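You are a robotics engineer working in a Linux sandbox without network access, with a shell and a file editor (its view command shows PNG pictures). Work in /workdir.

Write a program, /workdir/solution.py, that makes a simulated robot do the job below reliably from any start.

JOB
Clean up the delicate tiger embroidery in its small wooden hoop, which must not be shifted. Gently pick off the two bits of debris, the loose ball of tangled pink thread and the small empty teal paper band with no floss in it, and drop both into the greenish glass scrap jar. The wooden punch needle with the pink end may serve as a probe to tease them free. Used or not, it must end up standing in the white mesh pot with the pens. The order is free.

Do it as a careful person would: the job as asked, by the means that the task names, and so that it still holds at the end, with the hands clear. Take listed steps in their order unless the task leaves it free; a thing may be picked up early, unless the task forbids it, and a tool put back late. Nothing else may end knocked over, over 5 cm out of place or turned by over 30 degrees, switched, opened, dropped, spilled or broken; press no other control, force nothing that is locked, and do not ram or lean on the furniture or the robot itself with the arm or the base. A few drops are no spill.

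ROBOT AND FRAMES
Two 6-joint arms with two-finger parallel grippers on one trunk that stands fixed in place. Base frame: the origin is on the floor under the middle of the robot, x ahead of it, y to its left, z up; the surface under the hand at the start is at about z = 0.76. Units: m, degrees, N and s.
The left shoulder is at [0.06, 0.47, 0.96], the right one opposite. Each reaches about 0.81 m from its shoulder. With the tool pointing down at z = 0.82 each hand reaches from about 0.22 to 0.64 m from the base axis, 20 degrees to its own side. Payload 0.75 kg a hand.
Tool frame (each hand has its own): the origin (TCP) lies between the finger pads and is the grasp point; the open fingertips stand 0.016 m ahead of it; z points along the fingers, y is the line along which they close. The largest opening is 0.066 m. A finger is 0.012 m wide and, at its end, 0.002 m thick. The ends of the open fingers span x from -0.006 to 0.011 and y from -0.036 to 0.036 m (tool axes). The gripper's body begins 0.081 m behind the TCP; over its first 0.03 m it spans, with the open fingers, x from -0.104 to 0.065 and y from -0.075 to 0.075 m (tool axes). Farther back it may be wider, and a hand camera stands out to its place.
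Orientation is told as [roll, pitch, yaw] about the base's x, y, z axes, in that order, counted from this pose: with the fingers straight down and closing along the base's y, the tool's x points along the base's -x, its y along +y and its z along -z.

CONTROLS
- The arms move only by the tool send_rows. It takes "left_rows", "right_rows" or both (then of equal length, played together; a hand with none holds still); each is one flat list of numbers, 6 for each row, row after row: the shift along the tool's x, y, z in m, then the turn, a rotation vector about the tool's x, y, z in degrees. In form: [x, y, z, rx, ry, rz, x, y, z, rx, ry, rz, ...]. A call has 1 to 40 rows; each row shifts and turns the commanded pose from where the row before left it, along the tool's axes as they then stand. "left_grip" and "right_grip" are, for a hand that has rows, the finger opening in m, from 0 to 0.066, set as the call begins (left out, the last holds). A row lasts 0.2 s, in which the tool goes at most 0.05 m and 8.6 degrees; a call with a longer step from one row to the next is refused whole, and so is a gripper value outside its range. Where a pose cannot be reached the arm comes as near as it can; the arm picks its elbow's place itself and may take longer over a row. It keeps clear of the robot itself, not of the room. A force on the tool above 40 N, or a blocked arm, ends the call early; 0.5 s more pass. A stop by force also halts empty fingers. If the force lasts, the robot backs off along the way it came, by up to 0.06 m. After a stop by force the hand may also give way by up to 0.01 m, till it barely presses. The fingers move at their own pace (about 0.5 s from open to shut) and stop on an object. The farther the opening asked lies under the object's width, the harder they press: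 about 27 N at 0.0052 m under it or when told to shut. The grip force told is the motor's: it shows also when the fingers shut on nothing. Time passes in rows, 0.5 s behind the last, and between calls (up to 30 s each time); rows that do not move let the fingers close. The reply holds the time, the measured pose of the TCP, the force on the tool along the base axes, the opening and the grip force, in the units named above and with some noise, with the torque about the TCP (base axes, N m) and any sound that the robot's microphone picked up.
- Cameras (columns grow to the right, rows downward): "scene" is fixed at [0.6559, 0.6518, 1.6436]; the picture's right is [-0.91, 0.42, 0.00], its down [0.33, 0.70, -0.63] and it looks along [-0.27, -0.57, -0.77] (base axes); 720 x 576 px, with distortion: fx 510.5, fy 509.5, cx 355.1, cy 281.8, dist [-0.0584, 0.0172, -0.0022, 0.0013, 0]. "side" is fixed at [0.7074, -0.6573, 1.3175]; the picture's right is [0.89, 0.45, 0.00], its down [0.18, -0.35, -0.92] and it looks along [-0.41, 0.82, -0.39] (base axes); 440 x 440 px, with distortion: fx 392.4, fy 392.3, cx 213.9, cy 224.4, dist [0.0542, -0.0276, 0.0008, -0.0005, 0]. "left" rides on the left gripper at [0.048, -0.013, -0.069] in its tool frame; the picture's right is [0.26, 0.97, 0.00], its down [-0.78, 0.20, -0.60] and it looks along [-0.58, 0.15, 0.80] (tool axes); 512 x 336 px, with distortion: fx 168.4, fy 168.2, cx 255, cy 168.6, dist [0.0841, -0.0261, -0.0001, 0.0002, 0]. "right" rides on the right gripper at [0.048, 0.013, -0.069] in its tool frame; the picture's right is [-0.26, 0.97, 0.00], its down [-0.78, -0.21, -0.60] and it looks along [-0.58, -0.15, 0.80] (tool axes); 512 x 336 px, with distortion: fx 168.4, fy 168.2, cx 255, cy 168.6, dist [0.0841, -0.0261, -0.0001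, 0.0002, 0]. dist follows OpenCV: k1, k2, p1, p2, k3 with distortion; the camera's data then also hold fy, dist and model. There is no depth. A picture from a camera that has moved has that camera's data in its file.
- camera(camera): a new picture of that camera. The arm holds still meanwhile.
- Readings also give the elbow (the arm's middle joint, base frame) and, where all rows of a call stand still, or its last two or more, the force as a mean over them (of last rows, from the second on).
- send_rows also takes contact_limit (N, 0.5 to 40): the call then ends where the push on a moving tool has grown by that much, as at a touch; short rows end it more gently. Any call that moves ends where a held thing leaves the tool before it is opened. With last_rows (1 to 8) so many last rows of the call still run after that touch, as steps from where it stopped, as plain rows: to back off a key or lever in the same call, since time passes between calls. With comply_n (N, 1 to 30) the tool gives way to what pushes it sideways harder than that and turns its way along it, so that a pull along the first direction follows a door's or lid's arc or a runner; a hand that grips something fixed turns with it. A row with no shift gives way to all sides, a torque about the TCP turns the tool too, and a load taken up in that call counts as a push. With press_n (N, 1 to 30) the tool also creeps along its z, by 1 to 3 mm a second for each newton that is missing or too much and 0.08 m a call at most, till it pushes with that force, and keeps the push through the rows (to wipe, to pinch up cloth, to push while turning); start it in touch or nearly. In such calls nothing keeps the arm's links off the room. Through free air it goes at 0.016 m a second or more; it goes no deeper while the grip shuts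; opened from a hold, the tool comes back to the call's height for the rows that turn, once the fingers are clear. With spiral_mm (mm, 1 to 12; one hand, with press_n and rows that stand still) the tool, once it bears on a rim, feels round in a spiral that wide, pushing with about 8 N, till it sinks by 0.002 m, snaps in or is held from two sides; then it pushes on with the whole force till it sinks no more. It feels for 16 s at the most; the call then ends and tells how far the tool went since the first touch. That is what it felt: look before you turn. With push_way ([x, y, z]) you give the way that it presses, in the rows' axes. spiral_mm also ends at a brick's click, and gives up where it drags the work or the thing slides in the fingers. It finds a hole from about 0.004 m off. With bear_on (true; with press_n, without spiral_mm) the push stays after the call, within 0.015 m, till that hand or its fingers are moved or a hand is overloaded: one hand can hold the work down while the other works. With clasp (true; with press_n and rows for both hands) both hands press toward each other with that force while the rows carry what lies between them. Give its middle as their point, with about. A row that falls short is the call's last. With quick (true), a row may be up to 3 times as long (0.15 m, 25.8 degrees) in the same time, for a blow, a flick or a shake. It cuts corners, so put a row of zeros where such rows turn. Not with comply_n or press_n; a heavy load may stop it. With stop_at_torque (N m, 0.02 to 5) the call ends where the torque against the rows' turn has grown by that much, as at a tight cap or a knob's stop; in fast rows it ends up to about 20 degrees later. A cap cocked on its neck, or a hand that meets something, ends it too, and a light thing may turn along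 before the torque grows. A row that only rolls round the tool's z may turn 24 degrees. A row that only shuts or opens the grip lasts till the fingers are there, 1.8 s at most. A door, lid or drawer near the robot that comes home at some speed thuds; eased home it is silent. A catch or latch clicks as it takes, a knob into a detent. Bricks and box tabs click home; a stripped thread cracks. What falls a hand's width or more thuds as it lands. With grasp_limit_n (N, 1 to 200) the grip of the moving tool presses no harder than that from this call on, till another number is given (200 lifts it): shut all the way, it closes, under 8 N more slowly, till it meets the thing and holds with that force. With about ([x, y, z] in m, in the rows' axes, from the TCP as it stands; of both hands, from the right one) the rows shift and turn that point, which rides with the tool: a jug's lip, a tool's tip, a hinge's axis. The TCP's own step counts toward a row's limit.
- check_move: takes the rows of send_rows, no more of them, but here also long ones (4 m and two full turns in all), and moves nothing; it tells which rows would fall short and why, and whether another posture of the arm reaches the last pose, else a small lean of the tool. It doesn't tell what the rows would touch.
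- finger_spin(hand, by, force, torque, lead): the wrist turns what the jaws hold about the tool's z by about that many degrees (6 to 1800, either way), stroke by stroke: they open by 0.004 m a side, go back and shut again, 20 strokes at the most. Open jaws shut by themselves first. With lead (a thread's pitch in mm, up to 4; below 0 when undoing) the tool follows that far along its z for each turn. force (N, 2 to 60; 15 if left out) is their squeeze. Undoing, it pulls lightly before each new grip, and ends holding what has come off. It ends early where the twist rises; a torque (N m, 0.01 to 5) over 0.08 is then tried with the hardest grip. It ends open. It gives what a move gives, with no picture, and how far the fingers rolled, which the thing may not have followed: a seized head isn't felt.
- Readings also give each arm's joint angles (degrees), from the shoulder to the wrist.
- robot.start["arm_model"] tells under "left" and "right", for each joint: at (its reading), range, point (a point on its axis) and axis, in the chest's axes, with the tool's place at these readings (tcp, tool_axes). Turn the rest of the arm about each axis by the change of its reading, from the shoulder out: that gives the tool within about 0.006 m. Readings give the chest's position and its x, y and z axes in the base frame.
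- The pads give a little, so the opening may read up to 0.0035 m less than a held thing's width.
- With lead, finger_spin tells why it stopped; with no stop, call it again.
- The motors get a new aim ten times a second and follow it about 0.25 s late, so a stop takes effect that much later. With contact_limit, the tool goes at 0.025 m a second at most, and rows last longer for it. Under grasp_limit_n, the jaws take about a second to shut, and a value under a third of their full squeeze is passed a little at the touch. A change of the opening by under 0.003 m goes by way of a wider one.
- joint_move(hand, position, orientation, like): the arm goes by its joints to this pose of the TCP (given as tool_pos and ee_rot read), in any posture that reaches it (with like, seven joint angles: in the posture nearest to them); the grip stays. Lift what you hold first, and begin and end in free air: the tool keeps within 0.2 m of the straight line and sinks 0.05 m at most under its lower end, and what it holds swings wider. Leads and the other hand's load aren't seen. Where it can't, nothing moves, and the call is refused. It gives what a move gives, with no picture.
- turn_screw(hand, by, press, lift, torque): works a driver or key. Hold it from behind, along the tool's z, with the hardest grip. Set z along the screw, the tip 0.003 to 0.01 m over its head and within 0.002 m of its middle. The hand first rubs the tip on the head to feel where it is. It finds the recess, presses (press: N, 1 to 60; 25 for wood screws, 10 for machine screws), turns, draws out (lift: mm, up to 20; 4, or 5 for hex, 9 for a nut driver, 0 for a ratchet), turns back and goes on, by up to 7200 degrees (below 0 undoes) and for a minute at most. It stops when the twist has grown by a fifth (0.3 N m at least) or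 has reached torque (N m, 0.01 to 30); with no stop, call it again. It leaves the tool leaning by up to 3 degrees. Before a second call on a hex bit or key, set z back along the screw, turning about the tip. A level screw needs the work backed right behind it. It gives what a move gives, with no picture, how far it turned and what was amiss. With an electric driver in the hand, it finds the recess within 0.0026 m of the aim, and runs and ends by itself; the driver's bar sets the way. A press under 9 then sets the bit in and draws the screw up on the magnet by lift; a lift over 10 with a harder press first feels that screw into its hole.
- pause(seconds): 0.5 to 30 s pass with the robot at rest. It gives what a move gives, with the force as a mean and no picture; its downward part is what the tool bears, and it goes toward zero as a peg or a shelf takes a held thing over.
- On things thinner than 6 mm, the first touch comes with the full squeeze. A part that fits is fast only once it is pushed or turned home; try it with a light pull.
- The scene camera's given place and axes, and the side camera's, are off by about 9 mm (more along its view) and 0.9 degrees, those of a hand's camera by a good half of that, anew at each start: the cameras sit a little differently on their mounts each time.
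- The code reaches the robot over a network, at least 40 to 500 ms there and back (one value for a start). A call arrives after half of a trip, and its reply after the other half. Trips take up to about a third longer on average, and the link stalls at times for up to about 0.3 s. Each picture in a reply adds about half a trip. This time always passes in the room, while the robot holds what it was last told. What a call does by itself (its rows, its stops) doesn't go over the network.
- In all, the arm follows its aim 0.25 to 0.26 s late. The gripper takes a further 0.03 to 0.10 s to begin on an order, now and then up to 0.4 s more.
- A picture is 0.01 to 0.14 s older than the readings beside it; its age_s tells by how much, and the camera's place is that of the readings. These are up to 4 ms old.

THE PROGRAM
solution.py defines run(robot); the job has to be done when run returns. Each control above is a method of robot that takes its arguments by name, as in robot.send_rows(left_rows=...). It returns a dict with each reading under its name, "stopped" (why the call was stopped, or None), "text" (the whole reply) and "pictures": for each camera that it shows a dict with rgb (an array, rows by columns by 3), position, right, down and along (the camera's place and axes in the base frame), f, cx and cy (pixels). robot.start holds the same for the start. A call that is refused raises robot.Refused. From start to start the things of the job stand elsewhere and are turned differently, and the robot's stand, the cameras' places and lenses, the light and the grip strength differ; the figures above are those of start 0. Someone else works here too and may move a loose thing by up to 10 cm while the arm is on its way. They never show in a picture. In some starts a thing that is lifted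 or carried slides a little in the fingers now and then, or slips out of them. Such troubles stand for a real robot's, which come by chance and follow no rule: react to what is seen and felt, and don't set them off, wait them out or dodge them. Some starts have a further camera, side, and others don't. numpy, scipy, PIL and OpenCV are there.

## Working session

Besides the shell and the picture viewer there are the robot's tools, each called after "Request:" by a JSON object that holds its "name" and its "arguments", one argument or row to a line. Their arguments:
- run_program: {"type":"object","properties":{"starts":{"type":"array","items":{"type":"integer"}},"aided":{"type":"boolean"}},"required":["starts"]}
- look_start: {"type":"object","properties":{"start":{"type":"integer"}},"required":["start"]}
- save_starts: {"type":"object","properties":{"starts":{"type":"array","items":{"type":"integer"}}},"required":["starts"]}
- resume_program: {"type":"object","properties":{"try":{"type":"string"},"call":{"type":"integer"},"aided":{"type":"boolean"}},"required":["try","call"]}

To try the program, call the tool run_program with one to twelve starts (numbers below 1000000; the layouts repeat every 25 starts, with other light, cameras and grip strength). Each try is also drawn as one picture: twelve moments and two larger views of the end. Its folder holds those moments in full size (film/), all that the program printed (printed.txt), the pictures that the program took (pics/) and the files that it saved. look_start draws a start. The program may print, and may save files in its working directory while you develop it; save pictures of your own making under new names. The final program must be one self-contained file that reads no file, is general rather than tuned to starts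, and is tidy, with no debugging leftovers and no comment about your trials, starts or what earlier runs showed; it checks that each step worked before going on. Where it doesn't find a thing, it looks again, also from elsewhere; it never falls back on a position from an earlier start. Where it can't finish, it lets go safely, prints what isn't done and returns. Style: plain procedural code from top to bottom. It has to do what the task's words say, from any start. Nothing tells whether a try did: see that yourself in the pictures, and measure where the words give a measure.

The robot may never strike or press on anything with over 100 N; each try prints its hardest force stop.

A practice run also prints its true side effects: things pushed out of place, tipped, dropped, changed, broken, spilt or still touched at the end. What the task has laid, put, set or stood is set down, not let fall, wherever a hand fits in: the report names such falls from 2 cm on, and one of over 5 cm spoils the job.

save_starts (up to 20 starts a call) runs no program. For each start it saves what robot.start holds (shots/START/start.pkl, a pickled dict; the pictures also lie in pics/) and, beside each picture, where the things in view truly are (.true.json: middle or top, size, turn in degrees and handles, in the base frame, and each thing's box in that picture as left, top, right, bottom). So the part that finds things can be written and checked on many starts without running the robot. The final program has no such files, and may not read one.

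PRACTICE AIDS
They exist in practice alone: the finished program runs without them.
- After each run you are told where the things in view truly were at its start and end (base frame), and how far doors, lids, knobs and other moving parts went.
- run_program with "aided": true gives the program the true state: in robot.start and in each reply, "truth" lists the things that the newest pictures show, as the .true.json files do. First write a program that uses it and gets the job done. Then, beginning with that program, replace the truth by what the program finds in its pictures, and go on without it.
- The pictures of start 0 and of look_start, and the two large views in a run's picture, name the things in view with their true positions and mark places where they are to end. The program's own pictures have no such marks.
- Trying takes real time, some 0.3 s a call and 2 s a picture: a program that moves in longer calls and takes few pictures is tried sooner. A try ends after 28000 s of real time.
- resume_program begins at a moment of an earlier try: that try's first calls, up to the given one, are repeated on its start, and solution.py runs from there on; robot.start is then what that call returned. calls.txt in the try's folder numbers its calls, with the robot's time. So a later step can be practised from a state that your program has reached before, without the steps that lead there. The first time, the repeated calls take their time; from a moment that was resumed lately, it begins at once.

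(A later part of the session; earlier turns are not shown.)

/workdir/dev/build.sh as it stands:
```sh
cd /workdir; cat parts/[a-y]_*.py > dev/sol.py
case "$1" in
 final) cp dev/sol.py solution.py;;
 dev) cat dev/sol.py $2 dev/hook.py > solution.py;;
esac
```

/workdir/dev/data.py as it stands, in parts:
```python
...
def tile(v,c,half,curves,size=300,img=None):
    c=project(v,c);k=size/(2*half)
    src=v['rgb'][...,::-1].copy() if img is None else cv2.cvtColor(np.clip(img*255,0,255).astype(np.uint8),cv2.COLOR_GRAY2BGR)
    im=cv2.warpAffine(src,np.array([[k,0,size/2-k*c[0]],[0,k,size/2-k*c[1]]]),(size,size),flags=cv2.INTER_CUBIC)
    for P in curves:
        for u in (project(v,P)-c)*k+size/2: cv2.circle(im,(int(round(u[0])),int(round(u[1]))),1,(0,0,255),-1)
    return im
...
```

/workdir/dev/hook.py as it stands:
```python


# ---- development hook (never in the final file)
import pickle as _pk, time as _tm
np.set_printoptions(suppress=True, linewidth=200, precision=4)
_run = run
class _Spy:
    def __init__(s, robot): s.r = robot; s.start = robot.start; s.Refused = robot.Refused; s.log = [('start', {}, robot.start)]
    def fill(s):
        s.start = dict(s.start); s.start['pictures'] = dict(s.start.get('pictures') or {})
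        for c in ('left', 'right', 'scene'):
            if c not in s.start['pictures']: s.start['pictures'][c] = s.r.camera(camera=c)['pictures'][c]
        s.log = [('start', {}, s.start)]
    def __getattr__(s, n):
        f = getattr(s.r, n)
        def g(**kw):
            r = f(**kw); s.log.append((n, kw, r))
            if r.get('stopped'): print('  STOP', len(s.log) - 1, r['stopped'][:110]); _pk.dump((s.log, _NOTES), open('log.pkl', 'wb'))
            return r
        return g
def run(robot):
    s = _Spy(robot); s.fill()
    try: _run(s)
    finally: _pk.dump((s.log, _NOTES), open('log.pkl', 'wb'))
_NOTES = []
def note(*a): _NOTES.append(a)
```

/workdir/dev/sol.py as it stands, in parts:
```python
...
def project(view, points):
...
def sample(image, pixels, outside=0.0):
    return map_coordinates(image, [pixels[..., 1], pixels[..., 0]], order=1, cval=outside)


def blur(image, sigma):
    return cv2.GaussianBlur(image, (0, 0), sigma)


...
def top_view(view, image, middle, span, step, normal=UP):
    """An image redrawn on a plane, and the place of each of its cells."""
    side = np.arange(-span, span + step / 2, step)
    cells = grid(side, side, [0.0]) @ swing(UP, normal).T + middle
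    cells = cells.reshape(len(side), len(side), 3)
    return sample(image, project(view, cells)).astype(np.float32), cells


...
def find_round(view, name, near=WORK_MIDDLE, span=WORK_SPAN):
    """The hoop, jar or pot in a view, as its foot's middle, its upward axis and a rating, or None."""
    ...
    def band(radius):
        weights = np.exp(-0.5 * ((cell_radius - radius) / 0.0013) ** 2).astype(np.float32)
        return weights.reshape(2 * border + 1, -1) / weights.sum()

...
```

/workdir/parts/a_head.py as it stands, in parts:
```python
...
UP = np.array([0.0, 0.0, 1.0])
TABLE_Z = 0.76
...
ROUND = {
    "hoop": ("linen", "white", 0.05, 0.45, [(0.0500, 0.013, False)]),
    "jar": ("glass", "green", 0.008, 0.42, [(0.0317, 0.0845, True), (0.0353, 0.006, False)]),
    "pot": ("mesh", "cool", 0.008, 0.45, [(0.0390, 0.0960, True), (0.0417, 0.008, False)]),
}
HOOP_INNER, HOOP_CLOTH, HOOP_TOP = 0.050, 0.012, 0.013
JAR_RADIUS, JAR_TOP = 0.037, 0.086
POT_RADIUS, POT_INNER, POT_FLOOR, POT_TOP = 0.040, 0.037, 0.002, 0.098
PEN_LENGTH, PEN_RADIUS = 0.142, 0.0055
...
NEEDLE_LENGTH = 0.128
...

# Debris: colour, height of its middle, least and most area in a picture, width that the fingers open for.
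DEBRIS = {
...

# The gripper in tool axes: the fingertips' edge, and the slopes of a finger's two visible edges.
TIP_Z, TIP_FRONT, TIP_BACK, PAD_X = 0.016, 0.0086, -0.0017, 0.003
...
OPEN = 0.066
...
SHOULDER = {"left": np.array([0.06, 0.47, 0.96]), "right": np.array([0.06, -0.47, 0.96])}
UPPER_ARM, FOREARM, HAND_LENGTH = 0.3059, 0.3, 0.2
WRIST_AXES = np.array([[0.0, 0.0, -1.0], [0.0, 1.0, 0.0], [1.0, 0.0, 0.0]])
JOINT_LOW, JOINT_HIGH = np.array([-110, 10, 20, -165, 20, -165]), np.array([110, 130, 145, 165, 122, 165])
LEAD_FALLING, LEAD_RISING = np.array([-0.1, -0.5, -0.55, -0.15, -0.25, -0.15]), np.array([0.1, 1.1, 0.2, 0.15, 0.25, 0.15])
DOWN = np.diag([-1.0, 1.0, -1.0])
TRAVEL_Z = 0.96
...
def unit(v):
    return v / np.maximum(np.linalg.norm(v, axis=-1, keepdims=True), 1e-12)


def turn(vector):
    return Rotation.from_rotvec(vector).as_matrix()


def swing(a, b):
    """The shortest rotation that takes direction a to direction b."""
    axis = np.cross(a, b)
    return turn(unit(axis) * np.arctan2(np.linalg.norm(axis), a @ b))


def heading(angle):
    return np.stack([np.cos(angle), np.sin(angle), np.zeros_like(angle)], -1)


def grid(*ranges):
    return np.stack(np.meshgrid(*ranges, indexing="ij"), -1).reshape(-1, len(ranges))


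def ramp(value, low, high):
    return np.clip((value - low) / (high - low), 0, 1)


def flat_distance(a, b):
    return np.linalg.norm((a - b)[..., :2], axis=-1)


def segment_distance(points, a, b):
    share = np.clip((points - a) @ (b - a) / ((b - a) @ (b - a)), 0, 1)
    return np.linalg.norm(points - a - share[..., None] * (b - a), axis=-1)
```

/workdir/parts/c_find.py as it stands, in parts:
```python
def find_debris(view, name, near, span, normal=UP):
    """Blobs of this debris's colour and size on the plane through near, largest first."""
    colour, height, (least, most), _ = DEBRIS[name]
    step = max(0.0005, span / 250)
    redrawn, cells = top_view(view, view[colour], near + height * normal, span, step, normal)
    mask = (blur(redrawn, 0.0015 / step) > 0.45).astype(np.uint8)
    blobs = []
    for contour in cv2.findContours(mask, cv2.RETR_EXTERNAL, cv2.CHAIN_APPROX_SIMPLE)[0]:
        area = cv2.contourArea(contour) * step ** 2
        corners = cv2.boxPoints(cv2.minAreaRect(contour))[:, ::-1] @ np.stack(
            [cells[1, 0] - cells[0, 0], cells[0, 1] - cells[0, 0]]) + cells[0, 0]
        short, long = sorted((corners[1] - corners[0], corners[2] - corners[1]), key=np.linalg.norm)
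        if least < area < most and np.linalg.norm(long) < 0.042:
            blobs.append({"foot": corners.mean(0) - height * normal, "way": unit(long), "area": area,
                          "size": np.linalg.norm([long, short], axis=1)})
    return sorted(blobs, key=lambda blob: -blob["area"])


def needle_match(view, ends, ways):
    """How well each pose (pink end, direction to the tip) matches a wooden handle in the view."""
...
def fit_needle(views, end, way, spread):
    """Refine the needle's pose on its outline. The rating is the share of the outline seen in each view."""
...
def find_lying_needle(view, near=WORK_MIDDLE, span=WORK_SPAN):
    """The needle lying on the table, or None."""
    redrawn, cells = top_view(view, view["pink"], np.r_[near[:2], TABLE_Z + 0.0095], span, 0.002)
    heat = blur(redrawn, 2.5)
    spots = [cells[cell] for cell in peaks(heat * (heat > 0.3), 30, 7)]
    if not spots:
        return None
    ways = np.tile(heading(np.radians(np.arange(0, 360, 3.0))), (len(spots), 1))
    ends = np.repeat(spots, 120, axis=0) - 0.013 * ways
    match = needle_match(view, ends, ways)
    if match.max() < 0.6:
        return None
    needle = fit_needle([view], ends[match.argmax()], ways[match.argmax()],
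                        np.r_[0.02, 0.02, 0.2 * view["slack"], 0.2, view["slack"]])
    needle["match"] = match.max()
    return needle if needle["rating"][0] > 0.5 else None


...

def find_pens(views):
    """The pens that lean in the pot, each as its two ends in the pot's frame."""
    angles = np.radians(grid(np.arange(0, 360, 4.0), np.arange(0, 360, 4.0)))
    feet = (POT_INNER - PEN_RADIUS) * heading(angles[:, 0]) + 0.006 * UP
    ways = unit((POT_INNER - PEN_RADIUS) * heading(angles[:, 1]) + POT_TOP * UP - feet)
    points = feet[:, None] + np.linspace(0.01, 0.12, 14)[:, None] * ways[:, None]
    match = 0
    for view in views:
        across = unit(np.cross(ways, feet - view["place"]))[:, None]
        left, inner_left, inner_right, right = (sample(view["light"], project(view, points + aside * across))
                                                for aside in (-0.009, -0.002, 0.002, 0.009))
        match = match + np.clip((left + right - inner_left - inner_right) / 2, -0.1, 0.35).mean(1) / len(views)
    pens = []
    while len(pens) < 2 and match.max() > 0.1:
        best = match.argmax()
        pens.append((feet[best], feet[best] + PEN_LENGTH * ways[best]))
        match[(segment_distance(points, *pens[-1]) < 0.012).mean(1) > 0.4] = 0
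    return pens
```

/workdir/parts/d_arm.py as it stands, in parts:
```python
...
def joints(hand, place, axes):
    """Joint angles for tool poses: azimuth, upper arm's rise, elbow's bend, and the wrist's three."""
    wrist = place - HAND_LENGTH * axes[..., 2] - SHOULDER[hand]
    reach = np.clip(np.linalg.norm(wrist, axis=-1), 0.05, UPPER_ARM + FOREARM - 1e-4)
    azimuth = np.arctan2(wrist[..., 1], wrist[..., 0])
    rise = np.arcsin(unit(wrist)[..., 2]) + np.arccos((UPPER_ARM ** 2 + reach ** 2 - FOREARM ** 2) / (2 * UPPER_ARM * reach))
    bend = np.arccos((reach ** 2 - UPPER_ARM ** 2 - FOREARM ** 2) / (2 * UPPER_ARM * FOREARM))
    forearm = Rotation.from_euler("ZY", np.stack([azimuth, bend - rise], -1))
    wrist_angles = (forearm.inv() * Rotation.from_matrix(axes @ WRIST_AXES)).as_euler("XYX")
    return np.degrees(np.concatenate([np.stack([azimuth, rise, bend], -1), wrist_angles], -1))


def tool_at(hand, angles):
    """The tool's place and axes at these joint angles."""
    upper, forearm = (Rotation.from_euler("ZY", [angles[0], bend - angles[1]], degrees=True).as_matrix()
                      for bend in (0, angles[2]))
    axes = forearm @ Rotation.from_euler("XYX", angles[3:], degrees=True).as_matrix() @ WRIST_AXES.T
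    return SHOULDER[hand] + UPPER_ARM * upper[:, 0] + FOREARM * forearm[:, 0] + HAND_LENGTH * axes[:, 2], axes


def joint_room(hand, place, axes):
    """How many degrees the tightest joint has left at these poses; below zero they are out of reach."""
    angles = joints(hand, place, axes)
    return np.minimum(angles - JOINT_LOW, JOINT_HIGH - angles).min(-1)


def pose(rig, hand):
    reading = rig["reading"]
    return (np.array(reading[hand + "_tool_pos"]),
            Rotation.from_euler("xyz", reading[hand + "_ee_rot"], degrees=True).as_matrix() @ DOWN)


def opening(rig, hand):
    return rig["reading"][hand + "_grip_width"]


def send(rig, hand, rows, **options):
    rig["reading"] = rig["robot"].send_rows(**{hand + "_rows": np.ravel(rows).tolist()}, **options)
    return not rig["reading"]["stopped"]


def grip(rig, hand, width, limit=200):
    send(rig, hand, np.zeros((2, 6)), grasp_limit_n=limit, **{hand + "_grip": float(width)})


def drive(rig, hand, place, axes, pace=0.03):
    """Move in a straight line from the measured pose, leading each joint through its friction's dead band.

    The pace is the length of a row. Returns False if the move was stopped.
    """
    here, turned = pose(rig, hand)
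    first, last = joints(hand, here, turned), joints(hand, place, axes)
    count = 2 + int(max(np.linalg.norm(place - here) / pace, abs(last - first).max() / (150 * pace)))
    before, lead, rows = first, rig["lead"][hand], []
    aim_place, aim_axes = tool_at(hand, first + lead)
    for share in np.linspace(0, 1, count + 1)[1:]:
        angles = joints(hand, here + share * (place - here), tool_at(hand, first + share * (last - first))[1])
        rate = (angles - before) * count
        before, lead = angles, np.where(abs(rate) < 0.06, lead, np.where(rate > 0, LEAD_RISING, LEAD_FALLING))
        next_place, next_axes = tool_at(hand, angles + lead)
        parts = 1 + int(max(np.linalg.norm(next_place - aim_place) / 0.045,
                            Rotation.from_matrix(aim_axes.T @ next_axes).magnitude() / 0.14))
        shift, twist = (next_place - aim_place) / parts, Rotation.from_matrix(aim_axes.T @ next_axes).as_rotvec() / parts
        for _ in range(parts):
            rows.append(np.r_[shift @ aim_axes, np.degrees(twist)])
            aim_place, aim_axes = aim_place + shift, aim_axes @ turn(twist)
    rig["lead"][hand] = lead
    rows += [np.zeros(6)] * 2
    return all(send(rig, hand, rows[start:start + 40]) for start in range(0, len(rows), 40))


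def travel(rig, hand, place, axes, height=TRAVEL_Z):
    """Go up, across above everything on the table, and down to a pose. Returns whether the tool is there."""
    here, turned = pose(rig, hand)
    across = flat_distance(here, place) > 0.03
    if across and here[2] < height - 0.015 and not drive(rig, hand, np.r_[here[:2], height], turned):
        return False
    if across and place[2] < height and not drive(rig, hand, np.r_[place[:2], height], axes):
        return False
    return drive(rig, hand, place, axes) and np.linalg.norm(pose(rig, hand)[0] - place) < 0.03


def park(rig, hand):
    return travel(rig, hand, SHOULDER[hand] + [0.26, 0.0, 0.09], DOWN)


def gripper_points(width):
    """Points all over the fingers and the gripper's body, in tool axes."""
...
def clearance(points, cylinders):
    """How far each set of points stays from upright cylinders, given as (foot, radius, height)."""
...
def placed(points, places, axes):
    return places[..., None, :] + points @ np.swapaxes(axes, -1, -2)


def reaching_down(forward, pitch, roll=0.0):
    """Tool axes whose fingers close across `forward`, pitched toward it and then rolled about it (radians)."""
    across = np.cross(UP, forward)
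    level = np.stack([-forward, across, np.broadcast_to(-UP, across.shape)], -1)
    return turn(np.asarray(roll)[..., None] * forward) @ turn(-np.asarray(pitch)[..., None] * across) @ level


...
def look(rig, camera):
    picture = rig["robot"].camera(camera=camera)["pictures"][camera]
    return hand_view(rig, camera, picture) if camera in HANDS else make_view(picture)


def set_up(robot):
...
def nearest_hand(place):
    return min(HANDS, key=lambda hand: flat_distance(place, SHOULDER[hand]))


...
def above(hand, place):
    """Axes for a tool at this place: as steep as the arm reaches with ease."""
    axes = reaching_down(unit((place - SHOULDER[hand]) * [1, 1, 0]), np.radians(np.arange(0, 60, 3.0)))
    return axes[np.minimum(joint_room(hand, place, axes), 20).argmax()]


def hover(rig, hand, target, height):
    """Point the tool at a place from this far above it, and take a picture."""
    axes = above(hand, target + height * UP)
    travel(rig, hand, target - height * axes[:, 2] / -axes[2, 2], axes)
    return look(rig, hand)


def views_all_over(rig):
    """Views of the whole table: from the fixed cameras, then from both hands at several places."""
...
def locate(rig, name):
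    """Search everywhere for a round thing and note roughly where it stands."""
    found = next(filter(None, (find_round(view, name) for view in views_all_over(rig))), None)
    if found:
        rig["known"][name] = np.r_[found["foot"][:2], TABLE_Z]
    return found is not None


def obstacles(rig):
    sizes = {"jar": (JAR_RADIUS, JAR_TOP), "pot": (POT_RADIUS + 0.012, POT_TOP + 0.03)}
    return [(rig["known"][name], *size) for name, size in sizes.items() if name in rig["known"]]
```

```bash
cd /workdir && python3 - <<'EOF'
s=open('parts/d_arm.py').read()
s=s.replace('''    first, last = joints(hand, here, turned), joints(hand, place, axes)
    count = 2 + int(max(np.linalg.norm(place - here) / pace, abs(last - first).max() / (150 * pace)))
    before, lead, rows = first, rig["lead"][hand], []
''','''    first, last, lead = joints(hand, here, turned), joints(hand, place, axes), rig["lead"][hand]
    last = np.where(((last - first) * lead < 0) & (abs(last - first) < JOINT_SLACK), first, last)
    place, before, rows = tool_at(hand, last)[0], first, []
    count = 2 + int(max(np.linalg.norm(place - here) / pace, abs(last - first).max() / (150 * pace)))
''')
s=s.replace('''        rate = (angles - before) * count
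        before, lead = angles, np.where(abs(rate) < 0.06, lead, np.where(rate > 0, LEAD_RISING, LEAD_FALLING))
''','''        rate = (angles - before) * count
        before, lead = angles, np.where(abs(rate) < JOINT_SLACK, lead, np.where(rate > 0, LEAD_RISING, LEAD_FALLING))
''')
s=s.replace('''def travel(''','''def creep(rig, hand, way, depth):
    """Go on in small steps that cannot overshoot, till the depth is reached or the tool stalls on something."""
    start, sent, gone = pose(rig, hand)[0], 0.0, 0.0
    while depth - gone > 0.0005 and sent - gone < STALL:
        step = np.clip(0.6 * (depth - gone), 0.0007, 0.004)
        if not send(rig, hand, [np.r_[step * way @ pose(rig, hand)[1], 0, 0, 0], np.zeros(6)]):
            return False
        sent, gone = sent + step, (pose(rig, hand)[0] - start) @ way
        note("creep", sent, gone)
    return True


def travel(''')
open('parts/d_arm.py','w').write(s)
s=open('parts/a_head.py').read()
s=s.replace('DOWN = np','JOINT_SLACK = np.array([0.12, 0.5, 0.4, 0.35, 0.35, 0.6])\nSTALL = 0.008\nDOWN = np')
open('parts/a_head.py','w').write(s)
EOF
cat > dev/main2.py <<'EOF'
def run(robot):
    rig = set_up(robot); hand='left'
    park(rig,'right');park(rig,hand)
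    rng=np.random.default_rng(int(robot.start['left_tool_pos'][0]*1e4))
    for c,pit,n in (([.615,.22,.79],12,7),([.47,.4,.785],0,3)):
      lv=reaching_down(np.array([1.,0,0]),np.radians(pit))
      for k in range(n):
        hover(rig,hand,np.array(c)-.03*UP,.16)
        out=[]
        for so in (.06,.025,.009):
            place=np.array(c)+[*rng.normal(0,.0006,2),so]
            axes=turn(rng.normal(0,.002,3))@lv
            drive(rig,hand,place,axes,.005+so/3)
            out.append(((pose(rig,hand)[0]-place)*1e3).round(1))
        n0=len(_NOTES);creep(rig,hand,-UP,pose(rig,hand)[0][2]-c[2])
        e=((pose(rig,hand)[0]-c)*1e3).round(1)
        grip(rig,hand,.03);grip(rig,hand,.04)
        print(*out,e,((pose(rig,hand)[0]-c)*1e3).round(1)[2],[round((x[1]-x[2])*1e3,1) for x in _NOTES[n0:]][:6].__repr__().replace('np.float64','').replace('(','').replace(')',''),end=' ')
        p,R=pose(rig,hand);drive(rig,hand,p+.03*UP,R,.006);print(((pose(rig,hand)[0]-p)*1e3).round())
EOF
sh dev/build.sh dev dev/main2.py
```

```text
(no output)
```

Request:
{"name": "run_program", "arguments": {
  "starts": [0,3],
  "aided": true
}}

```text
start 0: the program ran to its end; ended at 217 s after 129 calls; force stops 0; side effects: none; picture: runs/012_start0/film.png
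truly, at the start (base frame, m): thread tangle middle [0.654, 0.37, 0.781], turned 67.0 degrees; scrap jar middle [0.425, 0.175, 0.803], turned 156.0 degrees; empty skein band middle [0.646, 0.33, 0.775], turned -90.0 degrees; punch needle middle [0.414, 0.02, 0.769], turned -90.0 degrees; pen pot middle [0.35, -0.1, 0.809], turned -90.0 degrees; tiger embroidery hoop middle [0.664, 0.352, 0.767], turned -90.0 degrees; pen middle [0.343, -0.09, 0.823], turned 71.0 degrees; pen middle [0.35, -0.107, 0.823], turned -109.0 degrees; thread tangle middle [0.427, 0.158, 0.772], turned 156.0 degrees; thread tangle middle [0.409, 0.182, 0.772], turned 156.0 degrees; floss cone middle [0.565, -0.22, 0.824], turned -90.0 degrees; practice hoop middle [0.59, -0.048, 0.765], turned -70.0 degrees
truly, at the end (base frame, m): thread tangle middle [0.654, 0.37, 0.781], turned 67.0 degrees; scrap jar middle [0.425, 0.175, 0.803], turned 156.0 degrees; empty skein band middle [0.646, 0.33, 0.775], turned -90.0 degrees; punch needle middle [0.414, 0.02, 0.769], turned -90.0 degrees; pen pot middle [0.35, -0.1, 0.809], turned -90.0 degrees; tiger embroidery hoop middle [0.664, 0.352, 0.767], turned -90.0 degrees; linen cloth middle [0.636, 0.384, 0.764]; thread tangle middle [0.409, 0.182, 0.772], turned 156.0 degrees; thread tangle middle [0.427, 0.158, 0.772], turned 156.0 degrees; butter floss skein middle [0.692, 0.504, 0.766], turned -90.0 degrees; hoop thumb screw middle [0.721, 0.376, 0.769], turned to -0.0 degrees (shut -360.0, open 360.0); floss skein middle [0.77, 0.372, 0.768], turned -90.0 degrees; flame floss skein middle [0.756, 0.359, 0.768], turned -90.0 degrees; short floss hank middle [0.758, 0.414, 0.765], turned -90.0 degrees; winder crank middle [0.534, -0.43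, 0.823], turned to 0.0 degrees (shut 0.0, open 360.0); floss skein middle [0.788, 0.46, 0.768], turned -90.0 degrees
truly, parts that move: winder crank turns from 0 (shut) to 360 (open) degrees: 0 at the start, 0 to 0 on the way, 0 at the end; winder chuck turns from 0 (shut) to 360 (open) degrees: 0 at the start, 0 to 0 on the way, 0 at the end; hoop thumb screw turns from -360 (shut) to 360 (open) degrees: -0 at the start, -0 to -0 on the way, -0 at the end
[ 1.4 -0.  -0.2] [-0.3  0.3 -1. ] [-0.3 -1.8 -0.8] [-0.2 -2.   0.5] -2.4 [0.8, 0.5, 0.3] [-2.  0. 23.]
[ 0.2 -0.6 -0.9] [-1.  -1.  -0.5] [ 0.1 -1.2  0. ] [-2.  -1.  -1.4] -2.0 [0.6, 1.1, -1.4] [ 0.  0. 24.]
[ 1.2  1.3 -1.3] [ 0.6  0.2 -0.4] [-0.2 -0.3  0.8] [-2.4  0.5  0. ] -0.4 [-1.1, -3.0] [-1.  1. 23.]
[ 0.8  1.  -0.1] [-0.2  0.3 -0.5] [-0.5 -0.9  0.5] [-0.5  0.9 -0.7] -1.0 [-1.1, -1.7, -2.8] [-1.  1. 23.]
[ 1.1  2.  -0.5] [ 0.4 -0.1 -1.8] [-1.   0.1  0.8] [-1.   0.9 -1.9] -2.0 [1.4, -0.4, -2.9] [-1.  2. 23.]
[ 0.   2.  -1.2] [ 0.9 -0.5 -0.9] [ 0.1 -0.3 -0.6] [ 0.1 -1.   0. ] -1.5 [2.0, 1.9, 0.9] [-1.  1. 21.]
[ 0.2  2.3 -1.3] [ 0.4 -0.6 -0. ] [-0.7 -0.5  0.7] [-2.2  0.4 -1. ] -1.8 [-3.8, -2.7, -2.5, -3.7] [-0.  1. 23.]
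[-0.1  0.4 -0.3] [-0.2 -1.   0.6] [ 0.4 -0.1 -0.5] [1.3 0.1 0.3] -0.1 [0.1, 0.1, -0.4] [-0.  0. 27.]
[ 1.2 -1.4  2.7] [-0.6  1.5  0.1] [ 0.8  0.5 -0.6] [ 0.1 -1.8 -0.2] -0.6 [0.5, -0.5, -0.1, -0.3] [ 1.  0. 28.]
[1.5 0.8 2. ] [0.9 0.7 0.2] [-0.4  0.3 -0.6] [-1.3 -0.3 -0.1] -0.5 [0.7, 0.8, 0.5, 0.5] [-0.  0. 28.]

start 3: the program ran to its end; ended at 226 s after 135 calls; force stops 0; side effects: none; picture: runs/012_start3/film.png
truly, at the start (base frame, m): thread tangle middle [0.654, 0.37, 0.781], turned 67.0 degrees; scrap jar middle [0.367, 0.117, 0.803], turned -32.0 degrees; empty skein band middle [0.646, 0.33, 0.775], turned -90.0 degrees; punch needle middle [0.414, 0.02, 0.769], turned -90.0 degrees; pen pot middle [0.35, -0.1, 0.809], turned -90.0 degrees; tiger embroidery hoop middle [0.664, 0.352, 0.767], turned -90.0 degrees; pen middle [0.343, -0.09, 0.823], turned 71.0 degrees; pen middle [0.35, -0.107, 0.823], turned -109.0 degrees; thread tangle middle [0.381, 0.108, 0.772], turned -32.0 degrees; thread tangle middle [0.367, 0.134, 0.772], turned -32.0 degrees; linen cloth middle [0.636, 0.384, 0.764]; practice hoop middle [0.59, -0.048, 0.765], turned -70.0 degrees; floss cone middle [0.565, -0.22, 0.824], turned -90.0 degrees; hoop thumb screw middle [0.721, 0.376, 0.769], turned to -0.0 degrees (shut -360.0, open 360.0)
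truly, at the end (base frame, m): thread tangle middle [0.654, 0.37, 0.781], turned 67.0 degrees; scrap jar middle [0.367, 0.117, 0.803], turned -32.0 degrees; empty skein band middle [0.646, 0.33, 0.775], turned -90.0 degrees; punch needle middle [0.414, 0.02, 0.769], turned -90.0 degrees; pen pot middle [0.35, -0.1, 0.809], turned -90.0 degrees; tiger embroidery hoop middle [0.664, 0.352, 0.767], turned -90.0 degrees; linen cloth middle [0.636, 0.384, 0.764]; butter floss skein middle [0.692, 0.504, 0.766], turned -90.0 degrees; hoop thumb screw middle [0.721, 0.376, 0.769], turned to -0.0 degrees (shut -360.0, open 360.0); floss skein middle [0.77, 0.372, 0.768], turned -90.0 degrees; thread tangle middle [0.367, 0.134, 0.772], turned -32.0 degrees; flame floss skein middle [0.756, 0.359, 0.768], turned -90.0 degrees; short floss hank middle [0.758, 0.414, 0.765], turned -90.0 degrees; thread tangle middle [0.381, 0.108, 0.772], turned -32.0 degrees; winder crank middle [0.534, -0.43, 0.823], turned to 0.0 degrees (shut 0.0, open 360.0); floss skein middle [0.788, 0.46, 0.768], turned -90.0 degrees
truly, parts that move: hoop thumb screw turns from -360 (shut) to 360 (open) degrees: -0 at the start, -0 to -0 on the way, -0 at the end; winder crank turns from 0 (shut) to 360 (open) degrees: 0 at the start, 0 to 0 on the way, 0 at the end; winder chuck turns from 0 (shut) to 360 (open) degrees: 0 at the start, 0 to 0 on the way, 0 at the end
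[ 2.  -0.3 -1.7] [ 0.7 -0.1 -0.5] [-2.9  0.9 -4.2] [-2.  -1.2  0.4] 0.1 [-0.0, 1.4, 2.7, 2.7, 3.0] [-3.  1. 20.]
[ 4.2 -0.6  8.9] [0.3 0.1 0.1] [-0.  -0.9  0.1] [ 0.9 -2.2  0.4] -1.2 [-0.4, -0.5, -0.4, -0.1] [-2.  3. 20.]
[ 0.3 -0.1  0.3] [1.3 0.5 0.8] [-0.6 -0.2 -0.1] [-3.   0.5 -1.6] -3.3 [-0.2, -0.7, -2.8] [-0.  1. 21.]
[0.6 0.6 1.4] [-1.  -0.5  0.5] [ 1.1 -0.3  0.3] [-0.4  1.  -0.2] -1.3 [0.3, 0.7, -0.6] [-1.  1. 18.]
[ 0.5 -0.6 -1.7] [-0.7  1.  -1.4] [0.5 0.2 2.8] [-0.7  0.5 -1. ] -1.4 [-0.2, -0.3, -2.7] [-2.  2. 21.]
[ 1.   1.4 -0.4] [-0.7 -2.1  2.1] [-1.1  0.5 -1.8] [-1.6  0.9  0. ] -2.1 [-2.3, -2.5] [-0.  2. 23.]
[ 1.5  0.7 -3. ] [-0.2 -0.4  0.6] [-1.  -1.3 -0.7] [-2.  -0.1  0.2] -0.9 [-1.4, -0.6, -0.7, -0.5] [-2.  1. 20.]
[1.2 1.9 0.4] [-0.2  1.2  0.3] [-1.3 -0.6 -0.5] [-0.4 -0.9  0.5] -1.0 [-0.7, -0.5, 0.1, 0.5, 0.8] [ 1. -0. 27.]
[ 1.  -0.3  4.7] [0.2 0.9 0.6] [-0.8 -1.7 -1.6] [-1.2 -1.8 -0.2] -0.5 [-0.4, -0.0, 0.7, -0.1] [-2.  0. 26.]
[0.3 0.9 3.2] [ 0.2 -1.2  0.7] [ 1.1 -0.8  1.1] [3.  0.8 0.3] -1.4 [-1.0, -0.7, -0.3, -0.2, 0.2] [-2.  0. 27.]
```

```bash
cd /workdir && python3 - <<'EOF'
s=open('parts/a_head.py').read()
s=s.replace('HOOP_INNER, HOOP_CLOTH, HOOP_TOP = 0.050, 0.012, 0.013','HOOP_INNER, HOOP_CLOTH = 0.050, 0.0133')
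s=s[:s.index('# Debris:')]+'''NEEDLE_HELD_AT, NEEDLE_OPENING, NEEDLE_RELEASE = 0.016, 0.036, 0.028

# Debris: colour, height of its middle, least and most area from above, and the fingers' opening and
# the gap that they keep from the stitching.
DEBRIS = {
    "thread tangle": ("pink", 0.008, (1.8e-4, 9e-4), 0.040, 0.0036),
    "paper band": ("teal", 0.003, (1.2e-4, 9e-4), 0.038, 0.0023),
}
PINCH_FORCE = 6

'''+s[s.index('# The gripper in tool'):]
s=s.replace('0.0013, 0.0, ','').replace('''0.001])

NEEDLE_HELD''','''0.001])
NEEDLE_HELD''')
s=s.replace('np.array([0.1, 1.1, 0.2, 0.15, 0.25, 0.15])','np.array([0.1, 1.3, 0.2, 0.15, 0.25, 0.15])')
s=s.replace('UPPER_ARM, FOREARM, HAND_LENGTH = 0.3059, 0.3, 0.2','UPPER_ARM, FOREARM, HAND_LENGTH, WRIST_REACH = 0.3059, 0.3, 0.2, 0.598')
open('parts/a_head.py','w').write(s)

s=open('parts/d_arm.py').read()
s=s.replace('0.05, UPPER_ARM + FOREARM - 1e-4)','0.05, WRIST_REACH)')
a,b=s.index('def drive('),s.index('def travel(')
s=s[:a]+'''def rows_through(hand, aims):
    """Rows that take the commanded pose through these joint angles, and two that let the arm come to rest."""
    (place, axes), rows = tool_at(hand, aims[0]), []
    for next_place, next_axes in (tool_at(hand, aim) for aim in aims[1:]):
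        shift, twist = next_place - place, Rotation.from_matrix(axes.T @ next_axes).as_rotvec()
        parts = 1 + int(max(np.linalg.norm(shift) / 0.045, np.linalg.norm(twist) / 0.14))
        rows += [np.r_[shift @ axes @ turn(twist * part / parts), np.degrees(twist)] / parts for part in range(parts)]
        place, axes = next_place, next_axes
    return rows + [np.zeros(6)] * 2


def drive(rig, hand, place, axes, pace=0.03):
    """Move in a straight line from the measured pose, leading each joint through its friction's dead band.

    The pace is the length of a row. Returns False if the move was stopped.
    """
    here, turned = pose(rig, hand)
    first, last, lead = joints(hand, here, turned), joints(hand, place, axes), rig["lead"][hand]
    last = np.where(((last - first) * lead < 0) & (abs(last - first) < JOINT_SLACK), first, last)
    shift, before, aims = tool_at(hand, last)[0] - here, first, [first + lead]
    count = 2 + int(max(np.linalg.norm(shift) / pace, abs(last - first).max() / (150 * pace)))
    for share in np.linspace(0, 1, count + 1)[1:]:
        angles = joints(hand, here + share * shift, tool_at(hand, first + share * (last - first))[1])
        rate = (angles - before) * count
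        before, lead = angles, np.where(abs(rate) < JOINT_SLACK, lead, np.where(rate > 0, LEAD_RISING, LEAD_FALLING))
        aims.append(angles + lead)
    rig["lead"][hand], rows = lead, rows_through(hand, aims)
    return all(send(rig, hand, rows[start:start + 40]) for start in range(0, len(rows), 40))


def creep(rig, hand, way, depth):
    """Go on in small steps till the depth is reached or the tool stalls, then ease off. Returns the way gone."""
    (start, axes), sent, gone = pose(rig, hand), 0.0, 0.0
    while depth - gone > 0.001 and sent - gone < STALL:
        step = np.clip(0.5 * (depth - gone), 0.0008, 0.003)
        if not send(rig, hand, [np.r_[step * way @ axes, 0, 0, 0], np.zeros(6)]):
            return gone
        sent, gone = sent + step, (pose(rig, hand)[0] - start) @ way
    place, axes = pose(rig, hand)
    pressing = joints(hand, place + max(sent - gone, 0) * way, axes) + rig["lead"][hand]
    rig["lead"][hand] = (LEAD_RISING + LEAD_FALLING) / 2
    send(rig, hand, rows_through(hand, [pressing, joints(hand, place, axes) + rig["lead"][hand]])[:-1])
    return gone


'''+s[b:]
open('parts/d_arm.py','w').write(s)

s=open('parts/c_find.py').read()
s=s.replace('colour, height, (least, most), _ = DEBRIS[name]','colour, height, (least, most) = DEBRIS[name][:3]')
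s=s.replace('''            blobs.append({"foot": corners.mean(0) - height * normal, "way": unit(long), "area": area,
                          "size": np.linalg.norm([long, short], axis=1)})''','''            blobs.append({"foot": corners.mean(0) - height * normal, "way": unit(long), "up": normal, "area": area})''')
s=s.replace('''np.r_[0.02, 0.02, 0.2 * view["slack"], 0.2, view["slack"]])
    needle["match"] = match.max()
''','''np.array([0.02, 0.02, 1e-5, 0.2, 1e-4]))
''')
s=s[:s.index('def find_pens')]+'''def find_pens(views):
    """The pens that lean in the pot, as their ends in the pot's frame: lines that are dark in all views."""
    angles = np.radians(grid(np.arange(0, 360, 4.0), np.arange(130, 231, 4.0)))
    feet = (POT_INNER - PEN_RADIUS) * heading(angles[:, 0]) + 0.006 * UP
    ways = unit((POT_INNER - PEN_RADIUS) * heading(angles.sum(1)) + POT_TOP * UP - feet)
    points = feet[:, None] + np.linspace(0.01, 0.125, 16)[:, None] * ways[:, None]
    match = np.min([sample(ramp(blur(view["light"], 1.0), 0.75, 0.15), project(view, points))
                    for view in views], axis=0).mean(1)
    pens = []
    while len(pens) < 2 and match.max() > 0.2:
        best = match.argmax()
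        pens.append((feet[best], feet[best] + PEN_LENGTH * ways[best]))
        match[(segment_distance(points, *pens[-1]) < 0.016).mean(1) > 0.5] = 0
    return pens


def find_held_needle(views, end, way):
    """The needle near an expected pose, from views in the pot's frame, or None."""
    shifts = grid(*[np.arange(-0.028, 0.029, 0.004)] * 3)
    for tilts in ([np.zeros(3)], grid(*[np.radians([-12, -6, 0, 6, 12])] * 2, [0.0])):
        ways = np.repeat(turn(tilts) @ way, len(shifts), axis=0)
        ends = end + 0.06 * (way - ways) + np.tile(shifts, (len(tilts), 1))
        best = sum(needle_match(view, ends, ways) for view in views).argmax()
        end, way, shifts = ends[best], ways[best], grid(*[np.arange(-0.006, 0.0061, 0.002)] * 3)
    needle = fit_needle(views, end, way, np.array([0.01, 0.01, 0.01, 0.1, 0.1]))
    note("held", needle, end, way)
    return needle if (needle["rating"] > 0.35).sum() >= 2 else None


def find_standing_needle(views):
    """The needle standing on its tip in the pot, from views in the pot's frame, or None."""
    spots = grid(*[np.arange(-0.036, 0.037, 0.004)] * 2, [0.0])
    spots = spots[np.linalg.norm(spots, axis=1) < POT_INNER]
    tips, rims = np.repeat(spots[::3], len(spots), axis=0) + POT_FLOOR * UP, np.tile(spots, (len(spots[::3]), 1))
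    ways = unit(tips - rims - POT_TOP * UP)
    match = np.sort([needle_match(view, tips - NEEDLE_LENGTH * ways, ways) for view in views], axis=0)[-2:].mean(0)
    note("standing", match.max(), tips[match.argmax()], ways[match.argmax()])
    return ways[match.argmax()] if match.max() > 0.4 else None


'''
open('parts/c_find.py','w').write(s)
EOF
cat > parts/e_debris.py <<'EOF'
# ---------------------------------------------------------------- the debris

def pinch_place(axes, width, middle, floor, up=UP):
    """The tool's place with `middle` between the pads and the lowest fingertip level with the point `floor`."""
    tips = grid([TIP_BACK, TIP_FRONT], [-width / 2 - 0.002, width / 2 + 0.002], [TIP_Z])
    place = middle - PAD_X * axes[..., 0]
    excess = ((placed(tips, place, axes) - floor) @ up).min(-1)
    return place - (excess / (axes[..., 2] @ up))[..., None] * axes[..., 2]


def grasp_merit(rig, hand, places, axes, width):
    """Rates grasps by the room that the joints and the gripper have; minus infinity rules one out."""
    room = np.minimum(joint_room(hand, places, axes), joint_room(hand, places - 0.05 * axes[..., 2], axes))
    gap = clearance(placed(gripper_points(width), places, axes), obstacles(rig))
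    return np.where((room > 0) & (gap > 0.003), np.minimum(room, 12) + 1000 * np.minimum(gap, 0.015), -np.inf)


def debris_in_hoop(view, hoop, name):
    cloth = hoop["foot"] + HOOP_CLOTH * hoop["up"]
    bits = find_debris(view, name, cloth, HOOP_INNER + 0.015, hoop["up"])
    return next((dict(bit, hoop=hoop["foot"]) for bit in bits if flat_distance(bit["foot"], cloth) < HOOP_INNER + 0.004), None)


def debris_again(view, name, bit):
    """The same bit of debris in a newer view, or None."""
    if "hoop" in bit:
        hoop = find_round(view, "hoop", bit["hoop"], 0.04)
        return hoop and debris_in_hoop(view, hoop, name)
    return next(iter(find_debris(view, name, bit["foot"], 0.035)), None)


def debris_grasp(rig, hand, name, bit):
    """The steepest good tool axes for the debris, closing along a side of the band; or None."""
    _, height, _, width, _ = DEBRIS[name]
    first, step = (np.arctan2(bit["way"][1], bit["way"][0]), 90) if name == "paper band" else (0.0, 10)
    yaw, pitch = np.radians(grid(np.arange(0, 360, step), np.arange(-30, 46, 2))).T
    forward = heading(first + yaw)
    axes = reaching_down(forward, pitch)
    merit = grasp_merit(rig, hand, pinch_place(axes, width, bit["foot"] + height * UP, bit["foot"]), axes, width)
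    merit += 3 * forward @ unit(bit["foot"] - SHOULDER[hand]) - 20 * abs(pitch)
    return axes[merit.argmax()] if np.isfinite(merit.max()) else None


def pick_debris(rig, hand, name, bit):
    """Close in on the debris picture by picture, pinch it softly and lift it. Returns whether it is held."""
    _, height, _, width, gap = DEBRIS[name]
    level_axes = debris_grasp(rig, hand, name, bit)
    if level_axes is None:
        return False

    def goal():
        axes, up = swing(UP, bit["up"]) @ level_axes, bit["up"]
        return pinch_place(axes, width, bit["foot"] + height * up, bit["foot"] + gap * up, up), axes

    grip(rig, hand, width)
    for stand_off in (0.065, 0.028, 0.009):
        place, axes = goal()
        if not drive(rig, hand, place + stand_off * bit["up"], axes, 0.005 + stand_off / 3):
            return False
        seen = debris_again(look(rig, hand), name, bit)
        if seen is None or flat_distance(seen["foot"], bit["foot"]) > 0.005 + stand_off / 3:
            return False
        bit = seen
    depth = (pose(rig, hand)[0] - goal()[0]) @ bit["up"]
    note("aim", name, pose(rig, hand)[0] - goal()[0], rig["reading"][hand + "_ee_rot"])
    creep(rig, hand, -bit["up"], depth if "hoop" in bit else depth + 0.012)
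    note("down", name, pose(rig, hand)[0] - goal()[0])
    grip(rig, hand, 0.0, PINCH_FORCE)
    note("shut", name, pose(rig, hand)[0] - goal()[0], opening(rig, hand), rig["reading"][hand + "_finger_force"])
    return drive(rig, hand, pose(rig, hand)[0] + 0.03 * UP, axes, 0.006) and holds(rig, hand)


def holds(rig, hand):
    return opening(rig, hand) > 0.003


def sight(rig, hand, name, height):
    """A round thing, seen by a hand from above. If it has gone from its place, it is searched for."""
    for retry in (False, True):
        if (retry or name not in rig["known"]) and not locate(rig, name):
            break
        view = hover(rig, hand, rig["known"][name], height)
        found = view and find_round(view, name, rig["known"][name], 0.15)
        if found:
            rig["known"][name] = np.r_[found["foot"][:2], TABLE_Z]
            return view, found
        if not view:
            break
    return None, None


def drop_in_jar(rig, hand):
    """Bring what the hand holds into the jar's mouth and let go. Returns False if it did not get there."""
    jar = sight(rig, hand, "jar", 0.20)[1]
    for stand_off in (0.04, 0.002):
        if not (jar and holds(rig, hand)):
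            return False
        mouth = jar["foot"] + JAR_TOP * jar["up"]
        axes = above(hand, mouth + 0.05 * UP)
        if not travel(rig, hand, mouth + stand_off * UP - axes @ [PAD_X, 0, TIP_Z], axes, mouth[2] + 0.06):
            return False
        jar = find_round(look(rig, hand), "jar", mouth, 0.04)
    place, axes = pose(rig, hand)
    note("jar", jar and place + axes @ [PAD_X, 0, TIP_Z] - jar["foot"] - JAR_TOP * jar["up"], jar and jar["rating"])
    if jar is None or flat_distance(place + axes @ [PAD_X, 0, TIP_Z], jar["foot"] + JAR_TOP * jar["up"]) > 0.01:
        return False
    grip(rig, hand, opening(rig, hand) + 0.014)
    return drive(rig, hand, place + 0.05 * UP, axes)


def in_jar(rig, hand, name):
    """Whether the debris's colour shows on the jar's floor."""
    grip(rig, hand, OPEN)
    view, jar = sight(rig, hand, "jar", 0.18)
    if jar is None:
        return False
    redrawn, cells = top_view(view, view[DEBRIS[name][0]], jar["foot"] + 0.012 * UP, JAR_RADIUS, 0.001)
    area = (redrawn[flat_distance(cells, jar["foot"]) < JAR_RADIUS] > 0.5).sum()
    note("in jar", name, area)
    return area > 30


def clear_debris(rig, name):
    """Move one bit of debris from the hoop to the jar. Returns whether it was seen to lie in there."""
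    hand = nearest_hand(rig["known"]["hoop"])
    for _ in range(3):
        view, hoop = sight(rig, hand, "hoop", 0.16)
        bit = hoop and debris_in_hoop(view, hoop, name)
        if bit and pick_debris(rig, hand, name, bit) and drop_in_jar(rig, hand):
            return in_jar(rig, hand, name)
    return False


EOF
python3 - <<'EOF'
s=open('/workdir/parts/d_arm.py').read()
s=s.replace('''    """Point the tool at a place from this far above it, and take a picture."""
    axes = above(hand, target + height * UP)
    travel(rig, hand, target - height * axes[:, 2] / -axes[2, 2], axes)
    return look(rig, hand)
''','''    """A view from the hand as it points at a place from this far above; None if the move was stopped."""
    axes = above(hand, target + height * UP)
    return look(rig, hand) if travel(rig, hand, target + height * axes[:, 2] / axes[2, 2], axes) else None
''')
s=s.replace('''    return drive(rig, hand, place, axes) and np.linalg.norm(pose(rig, hand)[0] - place) < 0.03''','''    return drive(rig, hand, place, axes)''').replace('Returns whether the tool is there.','Returns False if stopped.')
s=s.replace('(find_round(view, name) for view in views_all_over(rig))','(find_round(view, name) for view in views_all_over(rig) if view)')
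s=s.replace("axes[np.minimum(joint_room(hand, place, axes), 20).argmax()]","axes[np.minimum(joint_room(hand, place, axes), 12).argmax()]")
open('/workdir/parts/d_arm.py','w').write(s)
s=open('/workdir/dev/hook.py').read()
s=s.replace("def note(*a): _NOTES.append(a)","""def _f(x):
    if isinstance(x, dict): return '{' + ' '.join(k + ':' + _f(v) for k, v in x.items()) + '}'
    if isinstance(x, (list, tuple)) and x and not np.isscalar(x[0]): return '(' + ' '.join(map(_f, x)) + ')'
    if isinstance(x, (np.ndarray, list, tuple)): return '[' + ' '.join('%.4g' % round(v, 4) for v in np.ravel(x)) + ']'
    return '%.4g' % x if isinstance(x, (float, np.floating)) else str(x)
def note(*a):
    _NOTES.append((len(_SPY[0].log) - 1,) + a)
    with open('notes.txt', 'a') as f: f.write('%d ' % (len(_SPY[0].log) - 1) + ' '.join(map(_f, a)) + '\\n')
_SPY = []""").replace("s.fill()\n","s.fill(); _SPY.append(s)\n")
open('/workdir/dev/hook.py','w').write(s)
EOF
cat > dev/main1.py <<'EOF'
def run(robot):
    rig = set_up(robot)
    for name in ROUND:
        locate(rig, name)
    for name in DEBRIS:
        print(name, clear_debris(rig, name))
    park(rig, 'left')
EOF
sh dev/build.sh dev dev/main1.py
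```

```text
(no output)
```

Request:
{"name": "run_program", "arguments": {
  "starts": [0,3],
  "aided": true
}}

```text
start 0: the program ran to its end; ended at 129 s after 84 calls; force stops 0; side effects: none; picture: runs/013_start0/film.png
truly, at the start (base frame, m): thread tangle middle [0.654, 0.37, 0.781], turned 67.0 degrees; scrap jar middle [0.425, 0.175, 0.803], turned 156.0 degrees; empty skein band middle [0.646, 0.33, 0.775], turned -90.0 degrees; punch needle middle [0.414, 0.02, 0.769], turned -90.0 degrees; pen pot middle [0.35, -0.1, 0.809], turned -90.0 degrees; tiger embroidery hoop middle [0.664, 0.352, 0.767], turned -90.0 degrees; pen middle [0.343, -0.09, 0.823], turned 71.0 degrees; pen middle [0.35, -0.107, 0.823], turned -109.0 degrees; thread tangle middle [0.427, 0.158, 0.772], turned 156.0 degrees; thread tangle middle [0.409, 0.182, 0.772], turned 156.0 degrees; floss cone middle [0.565, -0.22, 0.824], turned -90.0 degrees; practice hoop middle [0.59, -0.048, 0.765], turned -70.0 degrees
truly, at the end (base frame, m): thread tangle middle [0.435, 0.19, 0.776], turned -42.0 degrees; scrap jar middle [0.425, 0.175, 0.803], turned 156.0 degrees; empty skein band middle [0.416, 0.17, 0.779], turned -121.0 degrees; punch needle middle [0.414, 0.02, 0.769], turned -90.0 degrees; pen pot middle [0.35, -0.1, 0.809], turned -90.0 degrees; tiger embroidery hoop middle [0.664, 0.352, 0.766], turned -90.0 degrees; winder crank middle [0.534, -0.43, 0.823], turned to 0.0 degrees (shut 0.0, open 360.0); winder chuck middle [0.565, -0.33, 0.806], turned to 0.0 degrees (shut 0.0, open 360.0); thread tangle middle [0.409, 0.182, 0.772], turned 156.0 degrees; floss cone middle [0.565, -0.22, 0.824], turned -90.0 degrees; thread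 tangle middle [0.427, 0.158, 0.772], turned 156.0 degrees; pen middle [0.35, -0.107, 0.823], turned -109.0 degrees; linen cloth middle [0.636, 0.384, 0.764]; pen middle [0.343, -0.09, 0.823], turned 71.0 degrees
truly, parts that move: winder crank turns from 0 (shut) to 360 (open) degrees: 0 at the start, 0 to 0 on the way, 0 at the end; winder chuck turns from 0 (shut) to 360 (open) degrees: 0 at the start, 0 to 0 on the way, 0 at the end; hoop thumb screw turns from -360 (shut) to 360 (open) degrees: -0 at the start, -0 to -0 on the way, 0 at the end; practice hoop screw turns from -360 (shut) to 0 (open) degrees: 0 at the start, 0 to 0 on the way, 0 at the end
thread tangle True
paper band True

start 3: the program ran to its end; ended at 105 s after 66 calls; force stops 0; side effects: none; picture: runs/013_start3/film.png
truly, at the start (base frame, m): thread tangle middle [0.654, 0.37, 0.781], turned 67.0 degrees; scrap jar middle [0.367, 0.117, 0.803], turned -32.0 degrees; empty skein band middle [0.646, 0.33, 0.775], turned -90.0 degrees; punch needle middle [0.414, 0.02, 0.769], turned -90.0 degrees; pen pot middle [0.35, -0.1, 0.809], turned -90.0 degrees; tiger embroidery hoop middle [0.664, 0.352, 0.767], turned -90.0 degrees; pen middle [0.343, -0.09, 0.823], turned 71.0 degrees; pen middle [0.35, -0.107, 0.823], turned -109.0 degrees; thread tangle middle [0.381, 0.108, 0.772], turned -32.0 degrees; thread tangle middle [0.367, 0.134, 0.772], turned -32.0 degrees; linen cloth middle [0.636, 0.384, 0.764]; practice hoop middle [0.59, -0.048, 0.765], turned -70.0 degrees; floss cone middle [0.565, -0.22, 0.824], turned -90.0 degrees; hoop thumb screw middle [0.721, 0.376, 0.769], turned to -0.0 degrees (shut -360.0, open 360.0)
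truly, at the end (base frame, m): thread tangle middle [0.35, 0.105, 0.776], turned -81.0 degrees; scrap jar middle [0.367, 0.117, 0.803], turned -32.0 degrees; empty skein band middle [0.368, 0.119, 0.778], turned -173.0 degrees; punch needle middle [0.414, 0.02, 0.769], turned -90.0 degrees; pen pot middle [0.35, -0.1, 0.809], turned -90.0 degrees; tiger embroidery hoop middle [0.664, 0.352, 0.767], turned -90.0 degrees; winder crank middle [0.534, -0.43, 0.823], turned to 0.0 degrees (shut 0.0, open 360.0); winder chuck middle [0.565, -0.33, 0.806], turned to 0.0 degrees (shut 0.0, open 360.0); floss cone middle [0.565, -0.22, 0.824], turned -90.0 degrees; pen middle [0.35, -0.107, 0.823], turned -109.0 degrees; parked thread middle [0.646, 0.399, 0.773]; linen cloth middle [0.636, 0.384, 0.764]; thread tangle middle [0.367, 0.135, 0.772], turned -32.0 degrees; pen middle [0.343, -0.09, 0.823], turned 71.0 degrees
truly, parts that move: hoop thumb screw turns from -360 (shut) to 360 (open) degrees: -0 at the start, -0 to -0 on the way, -0 at the end; winder crank turns from 0 (shut) to 360 (open) degrees: 0 at the start, 0 to 0 on the way, 0 at the end; winder chuck turns from 0 (shut) to 360 (open) degrees: 0 at the start, 0 to 0 on the way, 0 at the end; practice hoop screw turns from -360 (shut) to 0 (open) degrees: 0 at the start, 0 to 0 on the way, 0 at the end
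thread tangle True
paper band True
```

```bash
cd /workdir && tail -n 30 runs/013*/notes.txt
```

```text
==> runs/013_start0/notes.txt <==
15 aim thread tangle [-0.0001 0.0025 0.0104] [-0.5 -13.7 -9.9]
20 down thread tangle [-0.0003 0.0029 -0.0006]
21 shut thread tangle [-0.0001 0.0029 -0.0004] 0.0194 3.4
29 jar [-0.0024 -0.001 0.0006] 0.6881
34 in jar thread tangle 171
45 aim paper band [0.0007 0.0002 0.0095] [-2.2 -12.9 17.8]
48 down paper band [0.0009 0.0005 0.0034]
49 shut paper band [0.0019 0.0002 0.0059] 0.0001 4.7
61 aim paper band [0.0007 -0.0016 0.0119] [-2.2 -12.6 17.4]
68 down paper band [0.0018 -0.001 0.0029]
69 shut paper band [0.0019 -0.0009 0.0028] 0.0257 6.9
77 jar [0.0002 -0.0024 0.0017] 0.6831
82 in jar paper band 350

==> runs/013_start3/notes.txt <==
15 aim thread tangle [-0.0015 0.0025 0.0075] [1.8 -9.7 -10.1]
20 down thread tangle [-0.0013 0.0025 -0.0007]
21 shut thread tangle [-0.0013 0.0024 -0.0005] 0.0185 5.2
29 jar [0.0016 0.0011 0.0032] 0.611
34 in jar thread tangle 153
45 aim paper band [-0.0001 0.0012 0.0098] [0.8 -13.1 18.5]
50 down paper band [-0.0007 0.002 -0.0002]
51 shut paper band [-0.0005 0.0016 -0.0002] 0.0259 6.2
59 jar [-0.0016 -0.001 0.0021] 0.5974
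64 in jar paper band 354
```

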